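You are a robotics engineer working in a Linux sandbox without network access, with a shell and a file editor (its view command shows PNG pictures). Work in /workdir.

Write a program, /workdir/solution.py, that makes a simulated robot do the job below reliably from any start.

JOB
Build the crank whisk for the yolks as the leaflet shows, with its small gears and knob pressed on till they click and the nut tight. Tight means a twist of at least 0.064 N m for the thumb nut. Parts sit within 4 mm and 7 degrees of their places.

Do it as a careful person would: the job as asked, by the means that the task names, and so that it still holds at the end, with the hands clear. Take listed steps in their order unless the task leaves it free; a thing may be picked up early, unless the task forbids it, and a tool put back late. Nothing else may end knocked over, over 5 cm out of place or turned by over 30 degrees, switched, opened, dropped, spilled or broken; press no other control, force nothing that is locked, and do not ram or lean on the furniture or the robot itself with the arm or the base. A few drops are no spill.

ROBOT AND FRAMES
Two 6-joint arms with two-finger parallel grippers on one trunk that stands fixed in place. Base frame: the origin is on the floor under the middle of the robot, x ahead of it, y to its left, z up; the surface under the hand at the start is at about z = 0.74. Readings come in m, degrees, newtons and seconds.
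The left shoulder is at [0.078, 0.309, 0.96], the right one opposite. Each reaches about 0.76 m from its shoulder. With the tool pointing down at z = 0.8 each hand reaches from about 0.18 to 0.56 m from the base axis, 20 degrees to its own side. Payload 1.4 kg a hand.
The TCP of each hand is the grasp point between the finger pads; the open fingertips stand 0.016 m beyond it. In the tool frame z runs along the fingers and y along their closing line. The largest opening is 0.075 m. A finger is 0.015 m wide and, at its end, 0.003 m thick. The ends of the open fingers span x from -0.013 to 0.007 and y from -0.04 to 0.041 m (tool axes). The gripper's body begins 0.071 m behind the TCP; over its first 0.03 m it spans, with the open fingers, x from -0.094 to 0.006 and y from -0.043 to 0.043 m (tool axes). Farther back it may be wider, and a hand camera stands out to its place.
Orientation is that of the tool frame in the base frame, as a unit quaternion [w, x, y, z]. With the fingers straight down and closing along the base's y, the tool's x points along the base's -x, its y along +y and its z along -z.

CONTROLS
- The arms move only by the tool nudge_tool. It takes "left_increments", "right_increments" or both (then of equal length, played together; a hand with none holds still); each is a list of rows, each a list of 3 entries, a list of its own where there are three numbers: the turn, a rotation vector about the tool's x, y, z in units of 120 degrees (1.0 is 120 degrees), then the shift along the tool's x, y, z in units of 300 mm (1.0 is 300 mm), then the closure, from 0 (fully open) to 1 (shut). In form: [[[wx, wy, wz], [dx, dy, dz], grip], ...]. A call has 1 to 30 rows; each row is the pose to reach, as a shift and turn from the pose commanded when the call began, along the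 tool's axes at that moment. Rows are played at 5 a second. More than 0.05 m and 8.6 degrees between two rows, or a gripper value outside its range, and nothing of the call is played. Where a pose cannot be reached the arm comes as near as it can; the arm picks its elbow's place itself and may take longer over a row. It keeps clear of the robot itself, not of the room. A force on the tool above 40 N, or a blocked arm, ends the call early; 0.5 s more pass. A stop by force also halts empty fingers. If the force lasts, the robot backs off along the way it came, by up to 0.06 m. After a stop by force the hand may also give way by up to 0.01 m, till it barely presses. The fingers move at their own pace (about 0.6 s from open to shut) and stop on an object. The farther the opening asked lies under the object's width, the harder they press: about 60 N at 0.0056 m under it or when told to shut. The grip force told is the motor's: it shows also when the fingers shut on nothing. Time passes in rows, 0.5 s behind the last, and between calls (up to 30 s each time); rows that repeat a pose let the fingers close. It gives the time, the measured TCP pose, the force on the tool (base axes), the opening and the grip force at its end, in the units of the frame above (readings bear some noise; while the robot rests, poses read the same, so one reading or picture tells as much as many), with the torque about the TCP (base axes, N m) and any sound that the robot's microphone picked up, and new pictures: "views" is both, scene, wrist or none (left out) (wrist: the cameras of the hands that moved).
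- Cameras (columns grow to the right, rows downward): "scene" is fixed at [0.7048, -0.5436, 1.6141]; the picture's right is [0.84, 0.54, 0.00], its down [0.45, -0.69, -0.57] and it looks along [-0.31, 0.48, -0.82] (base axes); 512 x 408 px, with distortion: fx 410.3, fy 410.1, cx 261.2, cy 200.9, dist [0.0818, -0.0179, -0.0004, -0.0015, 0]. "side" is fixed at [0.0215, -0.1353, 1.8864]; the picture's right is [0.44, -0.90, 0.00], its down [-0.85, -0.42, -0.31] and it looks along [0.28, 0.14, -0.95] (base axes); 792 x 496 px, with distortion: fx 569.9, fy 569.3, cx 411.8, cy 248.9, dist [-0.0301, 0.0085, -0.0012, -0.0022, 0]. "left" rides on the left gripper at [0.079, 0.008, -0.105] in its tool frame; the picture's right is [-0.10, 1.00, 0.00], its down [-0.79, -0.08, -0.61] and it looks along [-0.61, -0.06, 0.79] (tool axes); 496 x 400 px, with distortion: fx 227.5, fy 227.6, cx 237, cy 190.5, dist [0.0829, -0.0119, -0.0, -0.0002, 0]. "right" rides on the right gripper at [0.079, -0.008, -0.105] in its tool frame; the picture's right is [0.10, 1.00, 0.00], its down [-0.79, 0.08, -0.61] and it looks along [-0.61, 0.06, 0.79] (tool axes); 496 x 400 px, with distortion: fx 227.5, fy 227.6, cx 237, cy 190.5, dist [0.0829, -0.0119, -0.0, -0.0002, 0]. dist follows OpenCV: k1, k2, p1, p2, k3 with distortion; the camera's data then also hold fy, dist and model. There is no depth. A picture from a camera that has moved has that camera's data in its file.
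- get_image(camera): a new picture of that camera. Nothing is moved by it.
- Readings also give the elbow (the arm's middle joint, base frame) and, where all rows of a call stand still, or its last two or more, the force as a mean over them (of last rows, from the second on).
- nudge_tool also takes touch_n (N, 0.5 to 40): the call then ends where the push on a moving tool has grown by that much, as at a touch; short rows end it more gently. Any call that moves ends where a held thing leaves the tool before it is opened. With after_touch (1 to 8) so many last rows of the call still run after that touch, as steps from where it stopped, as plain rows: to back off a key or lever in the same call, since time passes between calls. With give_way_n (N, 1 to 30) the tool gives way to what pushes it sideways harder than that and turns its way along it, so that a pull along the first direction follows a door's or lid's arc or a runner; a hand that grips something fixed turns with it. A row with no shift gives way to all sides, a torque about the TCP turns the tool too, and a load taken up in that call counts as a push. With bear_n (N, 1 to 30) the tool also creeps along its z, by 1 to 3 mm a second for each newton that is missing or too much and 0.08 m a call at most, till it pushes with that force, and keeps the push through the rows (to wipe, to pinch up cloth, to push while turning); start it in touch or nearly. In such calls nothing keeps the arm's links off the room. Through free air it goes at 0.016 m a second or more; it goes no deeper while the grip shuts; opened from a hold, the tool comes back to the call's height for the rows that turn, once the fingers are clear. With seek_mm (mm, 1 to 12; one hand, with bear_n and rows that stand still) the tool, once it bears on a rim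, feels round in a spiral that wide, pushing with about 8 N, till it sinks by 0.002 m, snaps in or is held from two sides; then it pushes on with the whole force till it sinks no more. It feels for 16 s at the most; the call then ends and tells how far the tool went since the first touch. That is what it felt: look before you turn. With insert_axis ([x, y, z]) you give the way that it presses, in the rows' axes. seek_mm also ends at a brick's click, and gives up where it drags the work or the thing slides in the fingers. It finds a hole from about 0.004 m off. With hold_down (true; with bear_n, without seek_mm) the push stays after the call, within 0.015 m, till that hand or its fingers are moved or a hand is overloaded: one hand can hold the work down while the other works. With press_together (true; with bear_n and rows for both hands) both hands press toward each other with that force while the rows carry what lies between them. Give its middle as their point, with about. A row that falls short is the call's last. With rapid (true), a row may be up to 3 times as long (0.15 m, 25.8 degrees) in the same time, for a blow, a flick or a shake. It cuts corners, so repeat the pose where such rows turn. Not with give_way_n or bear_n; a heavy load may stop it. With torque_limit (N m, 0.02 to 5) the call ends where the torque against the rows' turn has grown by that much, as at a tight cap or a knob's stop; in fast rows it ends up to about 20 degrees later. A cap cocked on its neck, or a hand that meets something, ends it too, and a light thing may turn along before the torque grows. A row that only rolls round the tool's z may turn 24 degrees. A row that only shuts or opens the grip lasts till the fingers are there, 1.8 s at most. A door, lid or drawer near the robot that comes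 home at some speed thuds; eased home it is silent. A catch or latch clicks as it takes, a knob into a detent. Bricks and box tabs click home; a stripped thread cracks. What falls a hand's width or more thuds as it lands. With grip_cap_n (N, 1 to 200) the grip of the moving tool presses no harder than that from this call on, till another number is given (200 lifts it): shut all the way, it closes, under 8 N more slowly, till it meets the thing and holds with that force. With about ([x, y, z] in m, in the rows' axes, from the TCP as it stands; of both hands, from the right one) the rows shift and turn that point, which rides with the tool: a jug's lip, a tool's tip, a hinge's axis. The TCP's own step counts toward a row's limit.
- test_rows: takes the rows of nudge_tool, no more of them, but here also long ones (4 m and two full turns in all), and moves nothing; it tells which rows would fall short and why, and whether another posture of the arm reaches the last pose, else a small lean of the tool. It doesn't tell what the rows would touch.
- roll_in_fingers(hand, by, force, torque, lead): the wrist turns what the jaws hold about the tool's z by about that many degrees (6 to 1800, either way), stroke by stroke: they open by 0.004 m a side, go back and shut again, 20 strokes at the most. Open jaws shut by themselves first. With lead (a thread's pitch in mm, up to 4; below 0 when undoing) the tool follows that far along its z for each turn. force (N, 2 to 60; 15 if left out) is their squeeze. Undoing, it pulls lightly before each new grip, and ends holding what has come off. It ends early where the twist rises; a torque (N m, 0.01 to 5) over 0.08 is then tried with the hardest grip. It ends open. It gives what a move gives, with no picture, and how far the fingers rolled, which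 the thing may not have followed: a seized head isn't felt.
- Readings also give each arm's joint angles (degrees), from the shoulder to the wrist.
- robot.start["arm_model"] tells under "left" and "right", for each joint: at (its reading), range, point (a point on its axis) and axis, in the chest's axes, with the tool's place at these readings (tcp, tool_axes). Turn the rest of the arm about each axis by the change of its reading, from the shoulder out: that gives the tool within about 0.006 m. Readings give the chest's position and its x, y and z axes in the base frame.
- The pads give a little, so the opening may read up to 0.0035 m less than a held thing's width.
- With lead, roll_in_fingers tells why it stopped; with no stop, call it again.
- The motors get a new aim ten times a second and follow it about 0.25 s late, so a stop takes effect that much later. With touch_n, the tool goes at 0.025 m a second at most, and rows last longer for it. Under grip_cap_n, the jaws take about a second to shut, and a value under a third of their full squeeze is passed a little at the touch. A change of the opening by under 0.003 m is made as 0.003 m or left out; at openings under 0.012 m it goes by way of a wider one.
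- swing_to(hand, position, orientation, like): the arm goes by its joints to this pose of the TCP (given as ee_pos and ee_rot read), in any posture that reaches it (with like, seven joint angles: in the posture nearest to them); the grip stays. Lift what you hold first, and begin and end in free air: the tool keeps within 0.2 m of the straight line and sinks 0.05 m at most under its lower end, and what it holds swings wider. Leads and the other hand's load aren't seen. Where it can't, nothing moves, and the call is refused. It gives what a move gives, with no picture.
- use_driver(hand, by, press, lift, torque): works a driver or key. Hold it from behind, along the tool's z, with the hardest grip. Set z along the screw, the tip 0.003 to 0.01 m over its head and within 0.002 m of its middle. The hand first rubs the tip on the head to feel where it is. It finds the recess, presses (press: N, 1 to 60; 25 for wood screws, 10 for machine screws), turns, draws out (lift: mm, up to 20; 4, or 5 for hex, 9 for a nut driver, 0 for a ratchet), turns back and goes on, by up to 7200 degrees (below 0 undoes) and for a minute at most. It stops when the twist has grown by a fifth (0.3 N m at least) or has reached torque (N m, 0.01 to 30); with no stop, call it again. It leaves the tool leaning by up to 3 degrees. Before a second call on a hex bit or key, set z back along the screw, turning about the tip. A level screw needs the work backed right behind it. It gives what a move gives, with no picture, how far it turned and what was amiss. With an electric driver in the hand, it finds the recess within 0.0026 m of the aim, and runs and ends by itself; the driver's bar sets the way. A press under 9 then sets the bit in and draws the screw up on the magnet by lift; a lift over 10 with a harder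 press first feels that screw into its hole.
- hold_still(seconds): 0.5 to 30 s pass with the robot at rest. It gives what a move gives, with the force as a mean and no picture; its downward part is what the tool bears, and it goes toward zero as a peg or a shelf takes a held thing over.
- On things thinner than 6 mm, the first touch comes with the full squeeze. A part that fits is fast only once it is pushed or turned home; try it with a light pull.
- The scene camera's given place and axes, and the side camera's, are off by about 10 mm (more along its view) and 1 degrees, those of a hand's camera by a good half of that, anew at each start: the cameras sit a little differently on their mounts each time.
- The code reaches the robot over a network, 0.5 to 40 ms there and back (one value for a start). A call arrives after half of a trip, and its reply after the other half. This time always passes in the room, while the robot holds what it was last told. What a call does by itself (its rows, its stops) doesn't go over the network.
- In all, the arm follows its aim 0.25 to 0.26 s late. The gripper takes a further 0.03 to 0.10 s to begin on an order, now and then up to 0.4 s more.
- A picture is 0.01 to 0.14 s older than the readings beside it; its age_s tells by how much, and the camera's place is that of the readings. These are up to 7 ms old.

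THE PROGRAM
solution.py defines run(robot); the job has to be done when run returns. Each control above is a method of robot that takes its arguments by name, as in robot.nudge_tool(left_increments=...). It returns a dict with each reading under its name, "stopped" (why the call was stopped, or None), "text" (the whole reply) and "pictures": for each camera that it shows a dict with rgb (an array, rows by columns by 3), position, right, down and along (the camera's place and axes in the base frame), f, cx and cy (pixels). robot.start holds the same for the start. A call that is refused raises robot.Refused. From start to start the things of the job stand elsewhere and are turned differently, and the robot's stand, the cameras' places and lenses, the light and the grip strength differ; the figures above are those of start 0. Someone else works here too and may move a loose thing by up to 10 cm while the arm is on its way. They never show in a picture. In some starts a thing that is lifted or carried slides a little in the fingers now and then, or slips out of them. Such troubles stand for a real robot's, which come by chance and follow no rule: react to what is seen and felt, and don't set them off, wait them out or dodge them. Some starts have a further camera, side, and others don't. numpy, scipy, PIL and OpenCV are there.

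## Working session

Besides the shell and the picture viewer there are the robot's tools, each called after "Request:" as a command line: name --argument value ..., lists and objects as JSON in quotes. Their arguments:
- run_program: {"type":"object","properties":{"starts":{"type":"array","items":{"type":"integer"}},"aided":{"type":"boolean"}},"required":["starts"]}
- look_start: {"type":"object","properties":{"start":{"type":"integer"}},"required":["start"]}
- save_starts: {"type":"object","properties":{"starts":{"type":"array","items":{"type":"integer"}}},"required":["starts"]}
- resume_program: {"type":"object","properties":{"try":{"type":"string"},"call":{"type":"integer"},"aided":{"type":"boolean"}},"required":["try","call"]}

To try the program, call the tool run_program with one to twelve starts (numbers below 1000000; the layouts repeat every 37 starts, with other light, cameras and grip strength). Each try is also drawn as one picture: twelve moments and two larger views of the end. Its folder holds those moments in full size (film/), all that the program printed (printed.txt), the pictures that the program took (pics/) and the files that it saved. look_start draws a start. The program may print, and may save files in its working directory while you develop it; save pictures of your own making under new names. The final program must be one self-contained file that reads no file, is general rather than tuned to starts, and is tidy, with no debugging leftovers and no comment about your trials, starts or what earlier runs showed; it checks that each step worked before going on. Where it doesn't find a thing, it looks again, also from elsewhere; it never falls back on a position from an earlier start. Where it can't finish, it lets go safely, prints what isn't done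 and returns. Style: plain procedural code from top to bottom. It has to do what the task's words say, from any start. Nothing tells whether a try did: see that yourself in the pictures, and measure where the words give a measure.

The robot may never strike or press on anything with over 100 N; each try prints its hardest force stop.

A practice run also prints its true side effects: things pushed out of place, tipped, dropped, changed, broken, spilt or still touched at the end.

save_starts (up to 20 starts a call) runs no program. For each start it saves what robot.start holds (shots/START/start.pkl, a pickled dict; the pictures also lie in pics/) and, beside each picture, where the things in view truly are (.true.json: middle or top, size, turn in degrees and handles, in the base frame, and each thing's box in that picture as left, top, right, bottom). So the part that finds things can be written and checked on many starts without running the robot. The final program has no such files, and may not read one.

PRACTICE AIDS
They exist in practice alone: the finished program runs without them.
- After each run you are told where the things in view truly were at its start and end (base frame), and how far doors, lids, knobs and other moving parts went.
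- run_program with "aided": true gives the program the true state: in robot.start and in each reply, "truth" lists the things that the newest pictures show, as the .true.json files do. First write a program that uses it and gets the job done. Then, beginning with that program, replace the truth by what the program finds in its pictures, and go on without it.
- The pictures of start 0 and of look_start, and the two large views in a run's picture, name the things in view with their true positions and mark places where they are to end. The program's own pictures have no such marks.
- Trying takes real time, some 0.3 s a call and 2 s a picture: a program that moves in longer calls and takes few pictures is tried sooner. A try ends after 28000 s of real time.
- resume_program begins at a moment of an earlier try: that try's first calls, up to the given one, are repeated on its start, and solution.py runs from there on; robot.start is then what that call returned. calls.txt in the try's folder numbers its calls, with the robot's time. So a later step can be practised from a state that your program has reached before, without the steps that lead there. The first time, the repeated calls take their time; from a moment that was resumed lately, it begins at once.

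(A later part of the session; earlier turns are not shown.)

```bash
cd /workdir; cat src/b_calib.py src/c_fit.py
```

```text
# A finger's outline as its camera sees it (x, outward from the pad, z), and its convex pieces.
FINGER_OUTLINE = np.array([(6.34, 23.68, -52.46), (6.02, 7.42, -13.11), (5.77, 2.7, 14.32), (5.78, 0.14, 14.32),
                           (-4.7, -0.05, 14.35), (-18.17, 0.11, 0.15), (-40.43, 1.5, -25.84)]) / 1000
FINGER_SECTIONS = np.array([(14.4, -4.8, 2.7), (0, -18.3, 5.2), (-13.1, -29.8, 7.4), (-26, -41, 12.8),
                            (-43, -60, 19.8), (-52.5, -80, 23.7), (-58, -94, 24.5), (-71, -94, 24.5)]) / 1000


def project(view, points):
    """Pixels of points given in the base frame."""
    lens, C = view["lens"], view["camera"]
    X = (points - C[:3, 3]) @ C[:3, :3]
    xy = X[..., :2] / np.maximum(X[..., 2:], 1e-3)
    r = np.minimum((xy * xy).sum(-1, keepdims=True), 3.0)
    k1, k2 = lens["dist"][:2]
    return xy * (1 + k1 * r + k2 * r * r) * (lens["f"], lens["fy"]) + (lens["cx"], lens["cy"])


def rays(view, pixels):
    """Directions in the base frame of the rays through pixels."""
    lens = view["lens"]
    seen = (np.asarray(pixels, float) - (lens["cx"], lens["cy"])) / (lens["f"], lens["fy"])
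    xy, (k1, k2) = seen, lens["dist"][:2]
    for _ in range(8):
        r = (xy * xy).sum(-1, keepdims=True)
        xy = seen / (1 + k1 * r + k2 * r * r)
    return unit(np.concatenate([xy, np.ones_like(xy[..., :1])], -1)) @ view["camera"][:3, :3].T


def on_level(view, pixels, z):
    d, eye = rays(view, pixels), view["camera"][:3, 3]
    return eye + d * (z - eye[2]) / np.minimum(d[..., 2:], -1e-3)


def sample(image, pixels):
    pixels = np.asarray(pixels, np.float32)
    flat = pixels.reshape(-1, 2)
    padded = np.pad(flat, ((0, 1024 - len(flat) % 1024), (0, 0)))
    values = cv2.remap(image, padded.reshape(-1, 1024, 2), None, cv2.INTER_LINEAR)
    return values.reshape((-1,) + image.shape[2:])[:len(flat)].reshape(pixels.shape[:-1] + image.shape[2:])


def finger_piece(k, side, gap, depth=1.0):
    """Corners of the k-th slice of a finger, no farther back than depth."""
    return np.array([(x, side * (gap / 2 + y), z) for z, back, thick in FINGER_SECTIONS[k:k + 2]
                     for x in (0.006, max(back, -depth)) for y in (0, thick)])


def clear_area(view, margin=2, depth=1.0):
    """1 where the picture is not covered by the hand's own gripper."""
    own = dict(lens=view["lens"], camera=inverse(view["tool"]) @ view["camera"])
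    pieces = [finger_piece(k, side, view["gap"], depth) for k in range(7) for side in (-1, 1)]
    pieces.append([(x, y, z) for x in (-0.09, 0.008) for y in (-0.052, 0.052) for z in (-0.11, -0.075)])
    reach = max(0.026 + view["gap"] / 2, 0.04)
    pieces.append([(x, y, z) for x in (-0.02, 0.008) for y in (-reach, reach) for z in (-0.08, -0.062)])
    mask = np.zeros(view["rgb"].shape[:2], np.uint8)
    for corners in map(np.array, pieces):
        pixels = project(own, ((corners[:, None] + corners[None]) / 2).reshape(-1, 3))
        cv2.fillConvexPoly(mask, cv2.convexHull(np.round(pixels).astype(np.int32)), 1)
    mask = cv2.dilate(mask, cv2.getStructuringElement(cv2.MORPH_ELLIPSE, (2 * margin + 1, 2 * margin + 1)))
    mask[:2] = mask[-2:] = mask[:, :2] = mask[:, -2:] = 1
    return 1 - mask.astype(np.float32)


def make_view(hand, picture):
    arm = ARMS[hand]
    view = dict(hand=hand, rgb=picture["rgb"], lens={k: picture[k] for k in ("f", "fy", "cx", "cy", "dist")},
                q=arm["q"].copy(), play=arm["play"].copy(), gap=arm["gap"])
    locate_view(view)
    return view


def locate_view(view):
    hand = view["hand"]
    view["tool"] = true_tool(hand, view["q"], view["play"])
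    view["camera"] = view["tool"] @ camera_mount(hand, ARMS[hand]["errors"])
    view["clear"] = clear_area(view, 2 if "mount" in ARMS[hand] else 14)


def look(hand):
    """A new picture of a hand's camera, with its true pose."""
    reply = WORLD["robot"].get_image(camera=hand)
    ARMS[hand]["q"] = read_joints(hand, reply)
    return make_view(hand, reply["pictures"][hand])


def fit_mount(hand, views):
    """Find how the camera sits on its hand from the outline of the open fingers."""
    views = [v for v in views if v["hand"] == hand and v["gap"] > 0.07]
    grey = np.percentile([v["rgb"].mean(-1) for v in views], 65, axis=0).astype(np.float32)
    points, tangents, sides = [], [], []
    for side in (-1, 1):
        corners = FINGER_OUTLINE * (1, side, 1) + (0, side * 0.0375, 0)
        for a, b, count in zip(corners, corners[1:], (16, 12, 1, 3, 8, 8)):
            for share in 0.1 + 0.8 * (np.arange(count) + 0.5) / count:
                points.append(a + (b - a) * share), tangents.append(unit(b - a)), sides.append([side])
    points, tangents = np.array(points), np.array(tangents)

    def pixels(mount, at=points):
        return project(dict(lens=views[0]["lens"], camera=camera_mount(hand, np.r_[np.zeros(12), mount])), at)

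    mount = start = ARMS[hand]["errors"][12:18]
    prior = np.diag(np.array([2e-3] * 3 + [0.01] * 3) ** -2.0)
    for reach in (9, 6, 4, 3, 2, 2):
        spots = pixels(mount)
        along = unit(pixels(mount, points + 1e-4 * tangents) - spots)
        normals = np.c_[-along[:, 1], along[:, 0]] * sides
        offsets = np.arange(-reach - 2, reach + 2.01, 0.1)
        rise = gaussian_filter1d(sample(grey, spots[:, None] + normals[:, None] * offsets[:, None]), 7, 1, order=1)
        miss = offsets[20:-20][rise[:, 20:-20].argmax(1)]
        J = np.stack([((pixels(mount + d) - spots) * normals).sum(1) / 1e-6 for d in 1e-6 * np.eye(6)], 1)
        weight = 1 / (0.25 + (3 * miss / reach) ** 2 / 2)
        normal = J.T @ (J * weight[:, None])
        mount = mount + np.linalg.solve(normal + prior, J.T @ (miss * weight) + prior @ (start - mount))
    ARMS[hand]["mount"] = mount, normal
    return float(np.median(np.abs(miss)))


def table_features(view):
    """Features of the bare table top in a picture laid flat, as rays in the camera's frame."""
    C = view["camera"]
    height = C[2, 3] - TABLE
    step = height / 260
    axis = step * np.arange(-450, 450)
    grid = np.stack(np.broadcast_arrays(C[0, 3] + axis[None], C[1, 3] + axis[:, None], TABLE), -1)
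    coarse = grid[::10, ::10]
    seen = sample(view["clear"], project(view, coarse)) > 0.99
    seen &= np.linalg.norm(coarse - C[:3, 3], axis=-1) < 2 * height
    rows, columns = np.nonzero(seen)
    if len(rows) < 30:
        return None
    grid = grid[10 * rows.min():10 * rows.max() + 10, 10 * columns.min():10 * columns.max() + 10]
    pixels = project(view, grid)
    colour = np.log(sample(view["rgb"], pixels).astype(np.float32) + 8)
    grey = colour.mean(-1)
    tint = cv2.GaussianBlur(colour - grey[..., None], (0, 0), 1.5)
    bare = (sample(view["clear"], pixels) > 0.99) & (np.linalg.norm(grid - C[:3, 3], axis=-1) < 2 * height)
    bare &= (np.abs(tint).max(-1) < 0.22) & (np.abs(tint[..., 1]) < 0.06) & (grey > np.log(45))
    bare = cv2.erode(bare.astype(np.uint8), np.ones((7, 7)))
    weight = bare.astype(np.float32)
    smooth = cv2.GaussianBlur(grey * weight, (0, 0), 8) / (cv2.GaussianBlur(weight, (0, 0), 8) + 1e-4)
    grain = np.clip(128 + 500 * (grey - smooth) * weight, 0, 255).astype(np.uint8)
    sift = cv2.SIFT_create(700, contrastThreshold=0.02, enable_precise_upscale=True)
    spots, codes = sift.detectAndCompute(grain, cv2.erode(bare, np.ones((7, 7))))
    if len(spots) < 12:
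        return None
    points = grid[0, 0] + step * np.array([s.pt + (0,) for s in spots])
    return dict(points=points[:, :2], codes=codes, rays=unit((points - C[:3, 3]) @ C[:3, :3]), step=step)


def match_features(a, b):
    """Pairs of rays of two pictures that meet on the table."""
    near = np.linalg.norm(a["points"][:, None] - b["points"][None], axis=-1) < 0.08
    if near.any(1).sum() < 12:
        return None
    unlike = (a["codes"] ** 2).sum(1)[:, None] + (b["codes"] ** 2).sum(1) - 2 * a["codes"] @ b["codes"].T
    best = np.argsort(unlike, 1)[:, :2]
    index = np.arange(len(best))
    good = near[index, best[:, 0]] & (unlike[index, best[:, 0]] < 0.56 * unlike[index, best[:, 1]])
    i, j = index[good], best[good, 0]
    if len(i) < 10:
        return None
    H, fits = cv2.findHomography(1000 * a["points"][i], 1000 * b["points"][j], cv2.RANSAC,
                                 1300 * max(a["step"], b["step"]))
    if H is None or fits.sum() < 10:
        return None
    keep = np.flatnonzero(fits)
    keep = keep[np.linspace(0, len(keep) - 1, min(len(keep), 30)).astype(int)]
    return a["rays"][i[keep]], b["rays"][j[keep]]


def table_hits(cameras, directions):
    """Where rays meet the table, their lengths, and how a camera's twist moves these points."""
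    d = np.einsum("nij,nj->ni", cameras[:, :3, :3], directions)
    length = (TABLE - cameras[:, 2, 3]) / d[:, 2]
    slide = np.eye(3)[:2] - (d[:, :2] / d[:, 2:])[:, :, None] * UP
    swing = np.cross(np.eye(3), (d * length[:, None])[:, None]).transpose(0, 2, 1)
    return cameras[:, :2, 3] + d[:, :2] * length[:, None], length, np.concatenate([slide, slide @ swing], -1)


def calibrate(views):
    """Fit both arms' errors so that all pictures agree on the table's grain. Returns the misfit in pixels."""
    for view in views:
        if "features" not in view:
            view["features"] = table_features(view)
    views = [v for v in views if v["features"] is not None]
    links = []
    for i, view in enumerate(views):
        known = view.setdefault("matches", {})
        for j, other in enumerate(views[:i]):
            if id(other) not in known:
                known[id(other)] = match_features(view["features"], other["features"])
            if known[id(other)] is not None:
                links += [(i, j, a, b) for a, b in zip(*known[id(other)])]
    if len(links) < 100:
        return np.inf
    first, second, first_rays, second_rays = map(np.array, zip(*links))
    n = len(views)
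    q, play = np.array([v["q"] for v in views]), np.array([v["play"] for v in views])
    owned = {hand: np.array([v["hand"] == hand for v in views]) for hand in SIDE}
    spread = np.r_[ERROR_SPREAD, ERROR_SPREAD, np.tile([3e-4] * 3 + [8e-4] * 3, n)]
    mean = np.r_[ERROR_MEAN, ERROR_MEAN, np.zeros(6 * n)]
    x = np.r_[ARMS["left"]["errors"], ARMS["right"]["errors"], np.zeros(6 * n)]
    columns = np.concatenate([6 * first[:, None] + np.arange(6), 6 * second[:, None] + np.arange(6)], 1)
    for tolerance in (20, 5, 2, 1, 0.5, 0.5, 0.5):
        cameras, chain = np.zeros((n, 4, 4)), np.zeros((n, 6, 46))
        normal, slope = np.eye(len(x)), (x - mean) / spread
        for at, hand in zip((0, 23), SIDE):
            mine, e = owned[hand], x[at:at + 23]
            if mine.any():
                poses = [true_tool(hand, q[mine], play[mine], e + d) @ camera_mount(hand, e + d)
                         for d in np.r_[np.zeros((1, 23)), 1e-6 * np.eye(23)]]
                cameras[mine] = poses[0]
                chain[mine, :, at:at + 23] = np.stack([twist_between(poses[0], M) for M in poses[1:]], -1) / 1e-6
            if "mount" in ARMS[hand]:
                seen, weight = ARMS[hand]["mount"]
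                block, scale = slice(at + 12, at + 18), ERROR_SPREAD[12:18]
                normal[block, block] += weight * scale * scale[:, None]
                slope[block] += scale * (weight @ (e[12:18] - seen))
        cameras = nudged(cameras, x[46:].reshape(n, 6))
        a, length_a, moves_a = table_hits(cameras[first], first_rays)
        b, length_b, moves_b = table_hits(cameras[second], second_rays)
        pixel = np.hypot(length_a, length_b) / 227
        misfit = np.linalg.norm(a - b, axis=1) / pixel
        weight = 2 / pixel / np.hypot(1, misfit / tolerance)
        entries = np.concatenate([moves_a, -moves_b], -1) * weight[:, None, None]
        J = csr_matrix((entries.ravel(), columns.repeat(2, 0).ravel(), np.arange(0, entries.size + 1, 12)),
                       shape=(2 * len(a), 6 * n))
        G = np.c_[chain.reshape(-1, 46), np.eye(6 * n)] * spread
        normal += G.T @ ((J.T @ J) @ G)
        slope += G.T @ (J.T @ ((a - b) * weight[:, None]).ravel())
        x = x - spread * np.linalg.solve(normal, slope)
    ARMS["left"]["errors"], ARMS["right"]["errors"] = x[:23], x[23:46]
    WORLD["doubt"] = np.linalg.inv(normal)[:46, :46] * spread[:46] * spread[:46, None]
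    for view, twist in zip(views, x[46:].reshape(n, 6)):
        locate_view(view)
        view["camera"] = nudged(view["camera"], twist)
    return float(np.median(misfit))


CELL = 0.0002
MARCH = np.r_[np.arange(0.0008, 0.012, 0.0008), np.arange(0.012, 0.11, 0.002)]


def filled(outline):
    """A polygon drawn into cells, a little smaller than it is, and the corner of these cells."""
    corner = outline.min(0) - 3 * CELL
    cells = np.zeros(np.ceil((outline.max(0) - corner) / CELL + 4).astype(int)[::-1], np.uint8)
    cv2.fillPoly(cells, [np.round((outline - corner) / CELL).astype(np.int32)], 1)
    return cv2.erode(cells, np.ones((3, 3))) > 0, corner


def revolved(profile, x=0.0, y=0.0, clear=False):
    """A turned shape from (radius, height) in mm, listed up the outside and down the inside."""
    profile = np.array(profile, float) / 1000
    return dict(kind="revolved", profile=profile, at=np.array([x, y, 0]) / 1000, clear=clear,
                cells=filled(np.where(profile == 0, (-2 * CELL, 0), profile)))


def prism(outline, low, high):
    outline = np.array(outline, float) / 1000
    return dict(kind="prism", outline=outline, low=low / 1000, high=high / 1000, clear=False, cells=filled(outline))


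def wire(path, radius):
    return dict(kind="wire", path=np.array(path, float) / 1000, radius=radius / 1000, clear=True)


def inside(solids, points):
    """Which points, given in a part's frame, lie in its opaque shapes."""
    found = np.zeros(points.shape[:-1], bool)
    for solid in solids:
        if solid["clear"]:
            continue
        cells, corner = solid["cells"]
        if solid["kind"] == "revolved":
            u, v = np.hypot(points[..., 0] - solid["at"][0], points[..., 1] - solid["at"][1]), points[..., 2]
            level = True
        else:
            u, v = points[..., 0], points[..., 1]
            level = (points[..., 2] > solid["low"] + CELL) & (points[..., 2] < solid["high"] - CELL)
        column = np.clip((u - corner[0]) / CELL + 0.5, 0, cells.shape[1] - 1).astype(int)
        row = np.clip((v - corner[1]) / CELL + 0.5, 0, cells.shape[0] - 1).astype(int)
        found |= cells[row, column] & level
    return found


def along_lines(starts, ends, spacing):
    """Points spread along line pieces, with their directions."""
    lengths = np.linalg.norm(ends - starts, axis=1)
    counts = np.maximum(np.round(lengths / spacing), 1).astype(int)
    piece = np.repeat(np.arange(len(counts)), counts)
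    share = (np.arange(len(piece)) - (np.cumsum(counts) - counts)[piece] + 0.5) / counts[piece]
    return starts[piece] + (ends - starts)[piece] * share[:, None], (ends - starts)[piece] / lengths[piece, None]


def solid_edges(solid, eye, spacing):
    """Creases and contours of a shape as seen from eye: a list of points with their directions."""
    if solid["kind"] == "prism":
        flat = solid["outline"]
        levels = [np.c_[flat, np.full(len(flat), z)] for z in (solid["low"], solid["high"])]
        return [along_lines(level, np.roll(level, -1, 0), 1.5 * spacing) for level in levels]
    if solid["kind"] == "wire":
        points, tangents = along_lines(solid["path"][:-1], solid["path"][1:], 3 * spacing)
        across = unit(np.cross(tangents, points - eye)) * solid["radius"]
        return [(points + across, tangents), (points - across, tangents)]
    profile, eye = solid["profile"], eye - solid["at"]
    steps = np.roll(profile, -1, 0) - profile
    normals = unit(steps[:, ::-1] * (1, -1))
    edges = []
    for k, (r, z) in enumerate(profile):
        if r > 0:
            count = int(np.clip(6.3 * r / spacing, 14, 30 + 900 * r))
            angle = np.arange(count) * 2 * np.pi / count
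            out = np.stack([np.cos(angle), np.sin(angle), 0 * angle], 1)
            faces = [n[0] * (out @ eye - r) + n[1] * (eye[2] - z) > 0 for n in (normals[k - 1], normals[k])]
            crease = normals[k - 1] @ normals[k] < 0.8
            out = out[(faces[0] != faces[1]) | (crease & (faces[0] | solid["clear"]))]
            edges.append((solid["at"] + r * out + z * UP, out[:, [1, 0, 2]] * (-1, 1, 0)))
        n = normals[k]
        if n[0] > 0.2 and r > 0:
            cosine = (n[0] * r + n[1] * (z - eye[2])) / (n[0] * np.hypot(eye[0], eye[1]) + 1e-9)
            if abs(cosine) < 0.97:
                angle = np.arctan2(eye[1], eye[0]) + np.arccos(cosine) * np.array([-1, 1])
                out = np.stack([np.cos(angle), np.sin(angle), 0 * angle], 1)
                starts = solid["at"] + r * out + z * UP
                edges.append(along_lines(starts, starts + steps[k, 0] * out + steps[k, 1] * UP, spacing))
    return edges


def part_edges(solids, pose, view, covers=(), spacing=0.0015):
    """The edge points of a part that nothing of itself or of covers hides, with their directions."""
    eye = view["camera"][:3, 3]
    own_eye = place(inverse(pose), eye)
    edges = [edge for solid in solids for edge in solid_edges(solid, own_eye, spacing)]
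    points, tangents = (np.concatenate(column) for column in zip(*edges))
    sight = points[:, None] + unit(own_eye - points)[:, None] * MARCH[:, None]
    hidden = inside(solids, sight).any(1)
    for other, other_pose in covers:
        hidden[~hidden] = inside(other, place(inverse(other_pose) @ pose, sight[~hidden])).any(1)
    return place(pose, points[~hidden]), tangents[~hidden] @ pose[:3, :3].T


def edge_pixels(view, points, tangents):
    """Pixels of edge points and the edges' normals there."""
    spots = project(view, points)
    along = project(view, points + 1e-4 * tangents) - spots
    return spots, unit(along[..., ::-1] * (-1, 1) + 1e-9)


def edge_field(view, blur=0.0):
    """For each pixel its edge's direction, doubled in angle; the length tends to 1 at a clear edge."""
    fields = view.setdefault("fields", {})
    if blur not in fields:
        if blur:
            fields[blur] = cv2.GaussianBlur(edge_field(view), (0, 0), blur)
        else:
            smooth = cv2.GaussianBlur(view["rgb"].astype(np.float32), (0, 0), 0.6)
            level = cv2.GaussianBlur(smooth.mean(-1), (0, 0), 2)[..., None] + 40
            gx, gy = (cv2.Sobel(smooth, -1, a, 1 - a, scale=0.125) / level for a in (1, 0))
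            field = np.stack([(gx * gx - gy * gy).mean(-1), (2 * gx * gy).mean(-1)], -1)
            size = (gx * gx + gy * gy).mean(-1, keepdims=True)
            fields[blur] = field / (size + 0.025 ** 2) * view["clear"][..., None]
    return fields[blur]


def agreement(view, spots, normals, blur=0.0):
    field = sample(edge_field(view, blur), spots)
    nx, ny = normals[..., 0], normals[..., 1]
    return field[..., 0] * (nx * nx - ny * ny) + field[..., 1] * 2 * nx * ny


def support(solids, pose, views, covers=()):
    """How well the pictures show a part's edges at a pose, from 0 to 1."""
    total, count = 0.0, 20.0
    for view in views:
        spots, normals = edge_pixels(view, *part_edges(solids, pose, view, covers))
        total += agreement(view, spots, normals).sum()
        count += sample(view["clear"], spots).sum()
    return total / count


def edge_misses(view, spots, normals, reach):
    """How far along their normals the edges in a picture lie from spots, and how sure that is."""
    offsets = np.arange(-reach - 2, reach + 2.01, 0.25)
    lines = spots[:, None] + normals[:, None] * offsets[:, None]
    along = normals[:, None, ::-1] * (-1, 1)
    colours = sum(sample(view["rgb"], lines + k * along).astype(np.float32) for k in (-1, 0, 1)) / 3
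    rise = 4 * gaussian_filter1d(colours, 2.4, 1, order=1)[:, 7:-7]
    strength = np.sqrt((rise ** 2).mean(-1)) / (colours.mean((1, 2))[:, None] + 40)
    before, middle, after, offsets = strength[:, :-2], strength[:, 1:-1], strength[:, 2:], offsets[8:-8]
    merit = (middle >= before) * (middle > after) * middle / (middle + 0.05) * np.exp(-(offsets / reach) ** 2)
    pick = np.arange(len(spots)), merit.argmax(1)
    bend = np.minimum(before[pick] - 2 * middle[pick] + after[pick], -1e-6)
    miss = offsets[pick[1]] + np.clip(0.125 * (before[pick] - after[pick]) / bend, -0.125, 0.125)
    sure = (merit[pick] > 0) * middle[pick] ** 2 / (middle[pick] ** 2 + 0.03 ** 2)
    return miss, sure * (sample(view["clear"], spots + normals * miss[:, None]) > 0.99)


def fit_pose(solids, pose, views, spread, covers=(), reaches=(4, 3, 2, 1.5, 1.5), expected=None):
    """Draw a part's edges onto those in the pictures.

    spread tells how far (mm and degrees, along and about the axes of the views' frame) it may be from expected.
    """
    expected = pose if expected is None else expected
    prior = np.diag((np.array(spread) * np.r_[[1e-3] * 3, [np.pi / 180] * 3]) ** -2.0)
    for reach in reaches:
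        normal, slope = prior.copy(), prior @ twist_between(pose, expected)
        for view in views:
            points, tangents = part_edges(solids, pose, view, covers)
            spots, normals = edge_pixels(view, points, tangents)
            if len(spots) < 5:
                continue
            miss, sure = edge_misses(view, spots, normals, reach)
            shift = ((project(view, points[:, None] + 1e-5 * np.eye(3)) - spots[:, None]) * normals[:, None]).sum(-1)
            J = np.c_[shift / 1e-5, np.cross(points - pose[:3, 3], shift / 1e-5), normals]
            weight = 2 * sure / (1 + (2.5 * miss / reach) ** 2)
            H, g = J.T @ (J * weight[:, None]), J.T @ (miss * weight)
            shake = H[:6, 6:] @ np.linalg.inv(H[6:, 6:] + np.eye(2) / 0.4 ** 2)
            normal += H[:6, :6] - shake @ H[6:, :6]
            slope += g[:6] - shake @ g[6:]
        pose = nudged(pose, np.linalg.solve(normal, slope))
    return pose


def twist_scores(solids, pose, views, covers=(), spacing=0.003):
    """A function that tells for many small twists of a pose how well the pictures show the part there."""
    seen = []
    for view in views:
        points, tangents = part_edges(solids, pose, view, covers, spacing)
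        spots, normals = edge_pixels(view, points, tangents)
        shift = (project(view, points[:, None] + 1e-3 * np.eye(3)) - spots[:, None]) / 1e-3
        moves = np.concatenate([shift, np.cross((points - pose[:3, 3])[..., None], shift, axis=1)], 1)
        seen.append((view, spots[:, None], normals[:, None], moves))

    def scores(twists, blur):
        total, count = 0.0, 10.0
        for view, spots, normals, moves in seen:
            spots = spots + twists @ moves
            total = total + agreement(view, spots, normals, blur).sum(0)
            count = count + 0.7 * sample(view["clear"], spots).sum(0) + 0.3 * len(spots)
        return total / count

    return scores


def search_pose(solids, poses, views, shifts, blur, covers=()):
    """Try each pose with each shift; returns the best shift of each pose as (score, pose), best first."""
    ranked = []
    for pose in poses:
        scores = twist_scores(solids, pose, views, covers)(np.c_[shifts, 0 * shifts], blur)
        ranked.append((scores.max(), shifted(pose, shifts[scores.argmax()])))
    return sorted(ranked, key=lambda entry: -entry[0])


def hunt_pose(solids, pose, views, spread, covers=(), pivot=None):
    """Narrow a cloud of poses down to the one that the pictures show best."""
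    random = np.random.default_rng(0)
    lever = np.zeros(3) if pivot is None else pose[:3, 3] - pivot
    scale = np.array(spread) * np.r_[[1e-3] * 3, [np.pi / 180] * 3]
    scores = twist_scores(solids, pose, views, covers, 0.002)
    cloud = random.normal(size=(900, 6))
    for blur, keep, step in ((2.0, 60, 0.4), (1.0, 40, 0.25), (1.0, 30, 0.15), (0.0, 20, 0.1), (0.0, 10, 0.05),
                             (0.0, 1, 0)):
        twists = cloud * scale
        twists[:, :3] += np.cross(twists[:, 3:], lever)
        best = np.argsort(0.002 * (cloud ** 2).sum(1) - scores(twists, blur))[:keep]
        cloud = np.r_[cloud[best], cloud[random.choice(best, 300)] + step * random.normal(size=(300, 6))]
    return nudged(pose, twists[best[0]])


def shift_grid(reach, step, heights=(0.0,)):
    axis = np.arange(-round(reach / step), round(reach / step) + 1) * step
    return np.array([(x, y, z) for x in axis for y in axis for z in heights if np.hypot(x, y) <= reach + step / 2])
```

```bash
cd /workdir; cat src/d_parts.py src/e_space.py
```

```text
def toothed(count, root, tip, root_width, tip_width):
    corners = ((root, -root_width), (tip, -tip_width), (tip, tip_width), (root, root_width))
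    return [yaw_turn(360 * k / count)[:2, :2] @ corner for k in range(count) for corner in corners]


def block(x0, x1, y0, y1, low, high):
    return prism([(x0, y0), (x1, y0), (x1, y1), (x0, y1)], low, high)


def surface(solids, spacing=0.0025):
    """Points spread over shapes, to keep clear of."""
    points = []
    for solid in solids:
        if solid["kind"] == "wire":
            points.append(along_lines(solid["path"][:-1], solid["path"][1:], spacing)[0])
        elif solid["kind"] == "prism":
            flat = solid["outline"]
            grid = np.stack(np.meshgrid(*[np.arange(a, b, spacing) for a, b in zip(flat.min(0), flat.max(0))]), -1)
            grid = grid.reshape(-1, 2)
            grid = grid[inside([solid], np.c_[grid, np.full(len(grid), (solid["low"] + solid["high"]) / 2)])]
            rim = along_lines(flat, np.roll(flat, -1, 0), spacing)[0]
            levels = np.linspace(solid["low"], solid["high"], 2 + int((solid["high"] - solid["low"]) / spacing))
            points += [np.c_[grid, np.full(len(grid), z)] for z in levels[[0, -1]]]
            points += [np.c_[rim, np.full(len(rim), z)] for z in levels]
        else:
            profile = solid["profile"]
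            for r, z in np.r_[profile, along_lines(profile, np.roll(profile, -1, 0), spacing)[0]]:
                angle = np.arange(0, 1, 1 / np.ceil(1 + 6.3 * r / spacing)) * 2 * np.pi
                points.append(solid["at"] + np.c_[r * np.cos(angle), r * np.sin(angle), z + 0 * angle])
    return np.concatenate(points)


# Sizes are in mm, from the middle of each part's foot.
SOCKETS = [(21, -16), (-21, -16)]
POST = (0, 25)
CAGE = [(3, 19.7), (14.7, 22.4), (19.1, 32.1), (18.2, 46), (10.7, 56), (3, 65.3)]
SHAPES = {
    "bowl": [revolved([(0, 0), (61.5, 0), (62.3, 5.5), (0, 5.5)]),
             revolved([(58, 6), (69.6, 88), (67, 88), (55.3, 6)], clear=True)]
    + [revolved([(0, 5), (8.7, 5), (8.7, 25), (5.85, 25), (2.8, 22), (2.8, 7), (0, 7)], *at) for at in SOCKETS],
    "beater": [revolved([(0, 0), (1.1, 0), (2.66, 2.1), (2.66, 97.6), (0, 97.6)])]
    + [wire([yaw_turn(30 + 60 * k) @ (r, 0, z) for r, z in CAGE], 0.9) for k in range(6)],
    "lid": [revolved([(0, 0), (65.5, 0), (65.5, 8.9), (73.4, 8.9), (74.55, 20.8), (68.5, 20.8), (68.5, 15), (0, 15)]),
            revolved([(0, 14), (4.8, 14), (4.8, 69), (2.8, 69.5), (2.5, 79), (0, 79)], *POST),
            block(-126.5, -73, -10.7, 10.7, 12, 24.5)]
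    + [revolved([(0, 14.9), (3.4, 14.9), (3.4, 15.05), (0, 15.05)], *at) for at in SOCKETS],
    "small gear": [prism(toothed(12, 10.14, 13.41, 1.83, 0.96), 0, 10),
                   revolved([(0, 9.99), (7.5, 9.99), (7.5, 15), (6.4, 16), (0, 16)])],
    "drive gear": [prism(toothed(33, 32.1, 35.15, 2.0, 0.8), 0, 8.8),
                   revolved([(5.1, 8.79), (10.25, 8.79), (10.25, 36.5), (8, 36.5), (8, 52), (5.1, 52)])],
    "cover": [revolved([(0, 0), (67.5, 0), (67.5, 19.4), (0, 19.4)], clear=True),
              revolved([(11.6, 22), (17, 22), (17, 35), (11.6, 35)], *POST)],
    "crank": [revolved([(8.4, 0), (15, 0), (15, 15.8), (8.4, 15.8)]),
              prism([(12, -7.45)] + [(57.8 + 7.45 * np.sin(a), -7.45 * np.cos(a)) for a in np.linspace(0, np.pi, 7)]
                    + [(12, 7.45)], 0, 3.3),
              revolved([(0, 1), (3.83, 1), (3.83, 17.3), (1.9, 20), (0, 20)], 58.1, 0)],
    "nut": [revolved([(3.05, 0), (13.55, 0), (13.55, 3), (12.3, 3.5), (12.3, 14.9), (3.05, 14.9)])],
    "knob": [revolved([(6.1, 0), (9.4, 0), (9.55, 15.3), (12.3, 22), (12.36, 31.7), (11, 34.4), (6.7, 38.1), (0, 38.1),
                       (0, 16), (4.3, 16), (4.3, 2)])],
    "green board": [block(-135, 135, -155, 155, 0, 10)],
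    "wooden board": [block(-125, 125, -145, 145, 0, 10)]
    + [revolved([(3, 9), (11, 9), (11, 26), (3, 26)], x, -102) for x in (-50, 50)],
    "leaflet": [block(-210, 210, 0, 285, -3, 0)],
}
HULLS = dict(SHAPES, **{
    "beater": [SHAPES["beater"][0], revolved([(r + 0.5, z) for r, z in CAGE])],
    "small gear": [revolved([(0, 0), (11.5, 0), (11.5, 10), (7.5, 10), (7.5, 16), (0, 16)])],
    "drive gear": [revolved([(0, 0), (33.5, 0), (33.5, 9), (0, 9)]), SHAPES["drive gear"][1]],
})
SKINS = {kind: surface(solids, 0.006 if kind == "leaflet" else 0.0025) for kind, solids in HULLS.items()}
BOARDS = ("green board", "wooden board")

# count: how many there are; shade: redness, blueness and lightness against the table (None for steel and
# clear plastic); spot: the middle of its patch in a picture; yaw_step: how finely its turn is searched;
# repeat: after how many degrees it looks the same; rests: the tilts at which it lies still, the usual one first.
KINDS = {
    "bowl": dict(count=1, shade=(-0.57, -0.02, -0.28), spot=(0, 0, 5), size=40, yaw_step=6, repeat=360, rests=[0]),
    "lid": dict(count=1, shade=(-0.66, -0.01, -0.1), spot=(0, 0, 15), size=45, yaw_step=4, repeat=360, rests=[0]),
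    "drive gear": dict(count=1, shade=(0.85, -0.23, -0.48), spot=(0, 0, 12), size=18, yaw_step=3.6, repeat=360 / 33,
                       rests=[0, 120]),
    "small gear": dict(count=2, shade=(0.26, -1.02, -0.6), spot=(0, 0, 8), size=6, yaw_step=10, repeat=30,
                       rests=[0, 117, 180]),
    "nut": dict(count=1, shade=(0, 0, -0.97), spot=(0, 0, 7), size=6, yaw_step=360, repeat=360, rests=[0, 92, 180]),
    "knob": dict(count=1, shade=(0.25, -0.37, -0.15), spot=(0, 0, 21), size=6, yaw_step=360, repeat=360, rests=[82, 0, 180]),
    "cover": dict(count=1, shade=(0.04, -0.12, 0.15), spot=(0, 25, 34), size=2, yaw_step=5, repeat=360, rests=[0]),
    "beater": dict(count=2, shade=None, spot=(0, 0, 44), size=8, yaw_step=20, repeat=60, rests=[105]),
    "crank": dict(count=1, shade=None, spot=(12, 0, 8), size=8, yaw_step=8, repeat=360, rests=[0]),
}


def finger_balls():
    """Balls that fill a finger: x, outward from the pad, z and radius."""
    z, back, thick = FINGER_SECTIONS[::-1].T
    balls, at = [], 0.0144
    while at > -0.06:
        r = np.interp(at, z, thick) / 2
        first = np.interp(at, z, back) + min(r, 0.001)
        balls += [(x, r, at, r) for x in np.linspace(first, 0.0065 - r, 2 + int((0.0065 - r - first) / max(1.5 * r, 0.003)))]
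        at -= max(1.3 * r, 0.003)
    return np.array(balls + [(-0.088, y, -0.062, 0.008) for y in (0.006, 0.018)])


FINGER_BALLS = finger_balls()
HAND_BALLS = np.array([(x, y, -78, 16) for x in (-78, -55, -32, -9) for y in (-44, -22, 0, 22, 44)]
                      + [(-44, 0, z, 35) for z in (-105, -135, -166)]
                      + [(x, 0, -122, 10) for x in (0, 15, 30, 45, 60)]
                      + [(86 + 0.79 * a, y, 0.61 * a - 114, 14) for a in (-11, 0, 11) for y in (-17, 0, 17)]) / 1000
# Balls along the links: the joint that carries each, its place in the upright arm, and its radius.
ARM_BALLS = [(1, (0.08, 0, z), 0.05) for z in (1.03, 1.1, 1.17, 1.224)] \
    + [(2, (x, 0, 1.284), 0.045) for x in (0.12, 0.17, 0.22, 0.27, 0.325)] + [(3, (0.325, 0, 1.24), 0.045)]
BULK_BALLS = np.array([(-6, 0, -5, 30), (-25, 0, -40, 52), (-44, 0, -75, 68), (-44, 0, -125, 42), (-44, 0, -166, 42),
                       (30, 0, -122, 28), (86, 0, -114, 36)]) / 1000
JOINT_REACH = np.array([0.4, 0.4, 0.35, 0.25, 0.2, 0.13])
PARK = np.radians([35, -25, 15, -14, 0, 35])


def mirrored(hand, q):
    side = SIDE[hand]
    return q * (side, 1, 1, 1, side, side)


def hand_balls(gap):
    fingers = [FINGER_BALLS * (1, side, 1, 1) + (0, side * gap / 2, 0, 0) for side in (-1, 1)]
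    return np.concatenate(fingers + [HAND_BALLS])


def arm_balls(hand, q):
    """Centres of the links' balls for a stack of postures, and their radii."""
    links = link_frames(hand, q)
    centres = [links[j][..., :3, :3] @ at + links[j][..., :3, 3] for j, at, _ in ARM_BALLS]
    return np.stack(centres, -2), np.array([r for _, _, r in ARM_BALLS])


def bulk_balls(hand, q):
    """A few large balls round a whole arm."""
    centres, radii = arm_balls(hand, q)
    M = forward(hand, q)
    ends = BULK_BALLS[:, :3] @ np.swapaxes(M[..., :3, :3], -1, -2) + M[..., None, :3, 3]
    return np.concatenate([centres, ends], -2), np.r_[radii, BULK_BALLS[:, 3]]


def obstacles(*but):
    """A search tree of the surfaces of all known things but these and the held ones."""
    but = [id(thing) for thing in but + tuple(arm["held"] for arm in ARMS.values())]
    things = [thing for thing in WORLD["things"] if id(thing) not in but]
    key = b"".join(thing["pose"].tobytes() for thing in things)
    trees = WORLD.setdefault("trees", {})
    if key not in trees:
        if len(trees) > 5:
            trees.clear()
        points = [place(thing["pose"], SKINS[thing["kind"]]) for thing in things]
        trees[key] = cKDTree(np.concatenate(points + [np.zeros((1, 3))]), balanced_tree=False, compact_nodes=False)
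    return trees[key]


def ball_room(centres, radii, tree, most):
    """The least gap, up to most, between each set of balls and the table, the wall and the things."""
    radii = 1.15 * radii
    gaps = np.minimum(centres[..., 2] - TABLE, WORLD["table"][2] - 0.015 - centres[..., 1]) - radii
    least = np.minimum(gaps.min(-1), most)
    for low, high in ((0.015, 0.06), (0.005, 0.015), (-1, 0.005)):
        sets, group = np.flatnonzero(least > -0.001), (radii > low) & (radii <= high)
        if group.any() and len(sets):
            gaps = tree.query(centres[sets][:, group], distance_upper_bound=radii[group].max() + most)[0] - radii[group]
            least[sets] = np.minimum(least[sets], gaps.min(-1))
    return least


def hand_room(poses, balls, tree, most=0.012):
    return ball_room(balls[:, :3] @ np.swapaxes(poses[:, :3, :3], 1, 2) + poses[:, None, :3, 3], balls[:, 3], tree, most)


def arms_apart(hand, q, other=None):
    """The gap between an arm in each of some postures and the other arm."""
    a, ra = bulk_balls(hand, q)
    b, rb = bulk_balls(OTHER[hand], ARMS[OTHER[hand]]["q"] if other is None else other)
    return (np.linalg.norm(a[..., None, :] - b, axis=-1) - ra[:, None] - rb).min((-1, -2))


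def posture_room(hand, q, most=0.03, other=True):
    """The free room round an arm and what it holds, in each of some postures."""
    arm, tree = ARMS[hand], obstacles()
    balls = hand_balls(arm["gap"])
    if arm["held"] is not None:
        skin = SKINS[arm["held"]["kind"]]
        skin = place(arm["hold"], skin[::max(1, len(skin) // 250)])
        balls = np.r_[balls, np.c_[skin, np.zeros(len(skin))]]
    room = np.minimum(hand_room(true_tool(hand, q), balls, tree, most), ball_room(*arm_balls(hand, q), tree, most))
    return np.minimum(room, arms_apart(hand, q)) if other else room


def joint_margin(q):
    """Degrees left to the nearest joint limit."""
    return np.degrees(np.minimum(q - JOINT_LOW, JOINT_HIGH - q).min(-1))


def rough_joints(hand, poses):
    """A quick guess at joints_for, for many poses."""
    e = ARMS[hand]["errors"]
    R = turn(e[3:6])
    return backward(hand, inverse(frame(R, shoulder(hand) - R @ shoulder(hand) + e[:3])) @ poses) - e[6:12]


def route(hand, goal):
    """Postures that lead an arm to goal with room to spare, or None."""
    start = ARMS[hand]["q"]
    ends = np.array([start, goal])
    slack, tips = posture_room(hand, ends), forward(hand, ends)[:, :3, 3]
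    random = np.random.default_rng(0)
    raised = [q + np.radians([0, -lift, back, lift - back, 0, 0]) for q in (start, goal, (start + goal) / 2)
              for lift, back in ((6, 0), (14, 0), (14, 10), (28, 10), (40, 25))]
    scattered = start + (goal - start) * random.random((40, 1)) + np.radians([0, -20, 0, 10, 0, 0] + random.normal(size=(40, 6)) * 18)
    nodes = np.clip(np.r_[raised, scattered, [mirrored(hand, PARK)]], JOINT_LOW + 0.05, JOINT_HIGH - 0.05)
    nodes = np.r_[ends, nodes[posture_room(hand, nodes) > 0.015]]
    lengths = np.linalg.norm((nodes[:, None] - nodes[None]) * JOINT_REACH, axis=-1) + 0.03
    checked = set()
    for _ in range(400):
        total, before = dijkstra(lengths, indices=0, return_predecessors=True)
        if np.isinf(total[1]):
            return None
        path = [1]
        while path[-1]:
            path.append(before[path[-1]])
        for a, b in set(zip(path, path[1:])) - checked:
            q = np.linspace(nodes[a], nodes[b], 3 + int(lengths[a, b] / 0.015))
            away = np.linalg.norm(forward(hand, q)[:, None, :3, 3] - tips, axis=-1)
            if (posture_room(hand, q) < np.minimum(0.028, (np.minimum(slack * 0.6, slack) - 0.001 + 0.2 * away).min(1))).any():
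                lengths[a, b] = lengths[b, a] = np.inf
                break
            checked.add((a, b))
        else:
            return nodes[path[-2::-1]]
    return None


def travel(hand, goal, **options):
    """Bring an arm to a posture round all obstacles; the other arm makes way if it must."""
    other = OTHER[hand]
    way = route(hand, goal) if arms_apart(hand, goal) > 0.015 else None
    if way is None and np.abs(ARMS[other]["q"] - mirrored(other, PARK)).max() > 0.1:
        aside = route(other, mirrored(other, PARK))
        if aside is not None:
            swing(other, aside)
            way = route(hand, goal)
    if way is None:
        raise Trouble(f"no free way for the {hand} arm")
    reply = swing(hand, way, **options)
    if reply["stopped"] or np.abs(ARMS[hand]["q"] - goal).max() > 0.06:
        raise Trouble(f"the {hand} arm was held up: {reply['stopped']}")
    return reply
```

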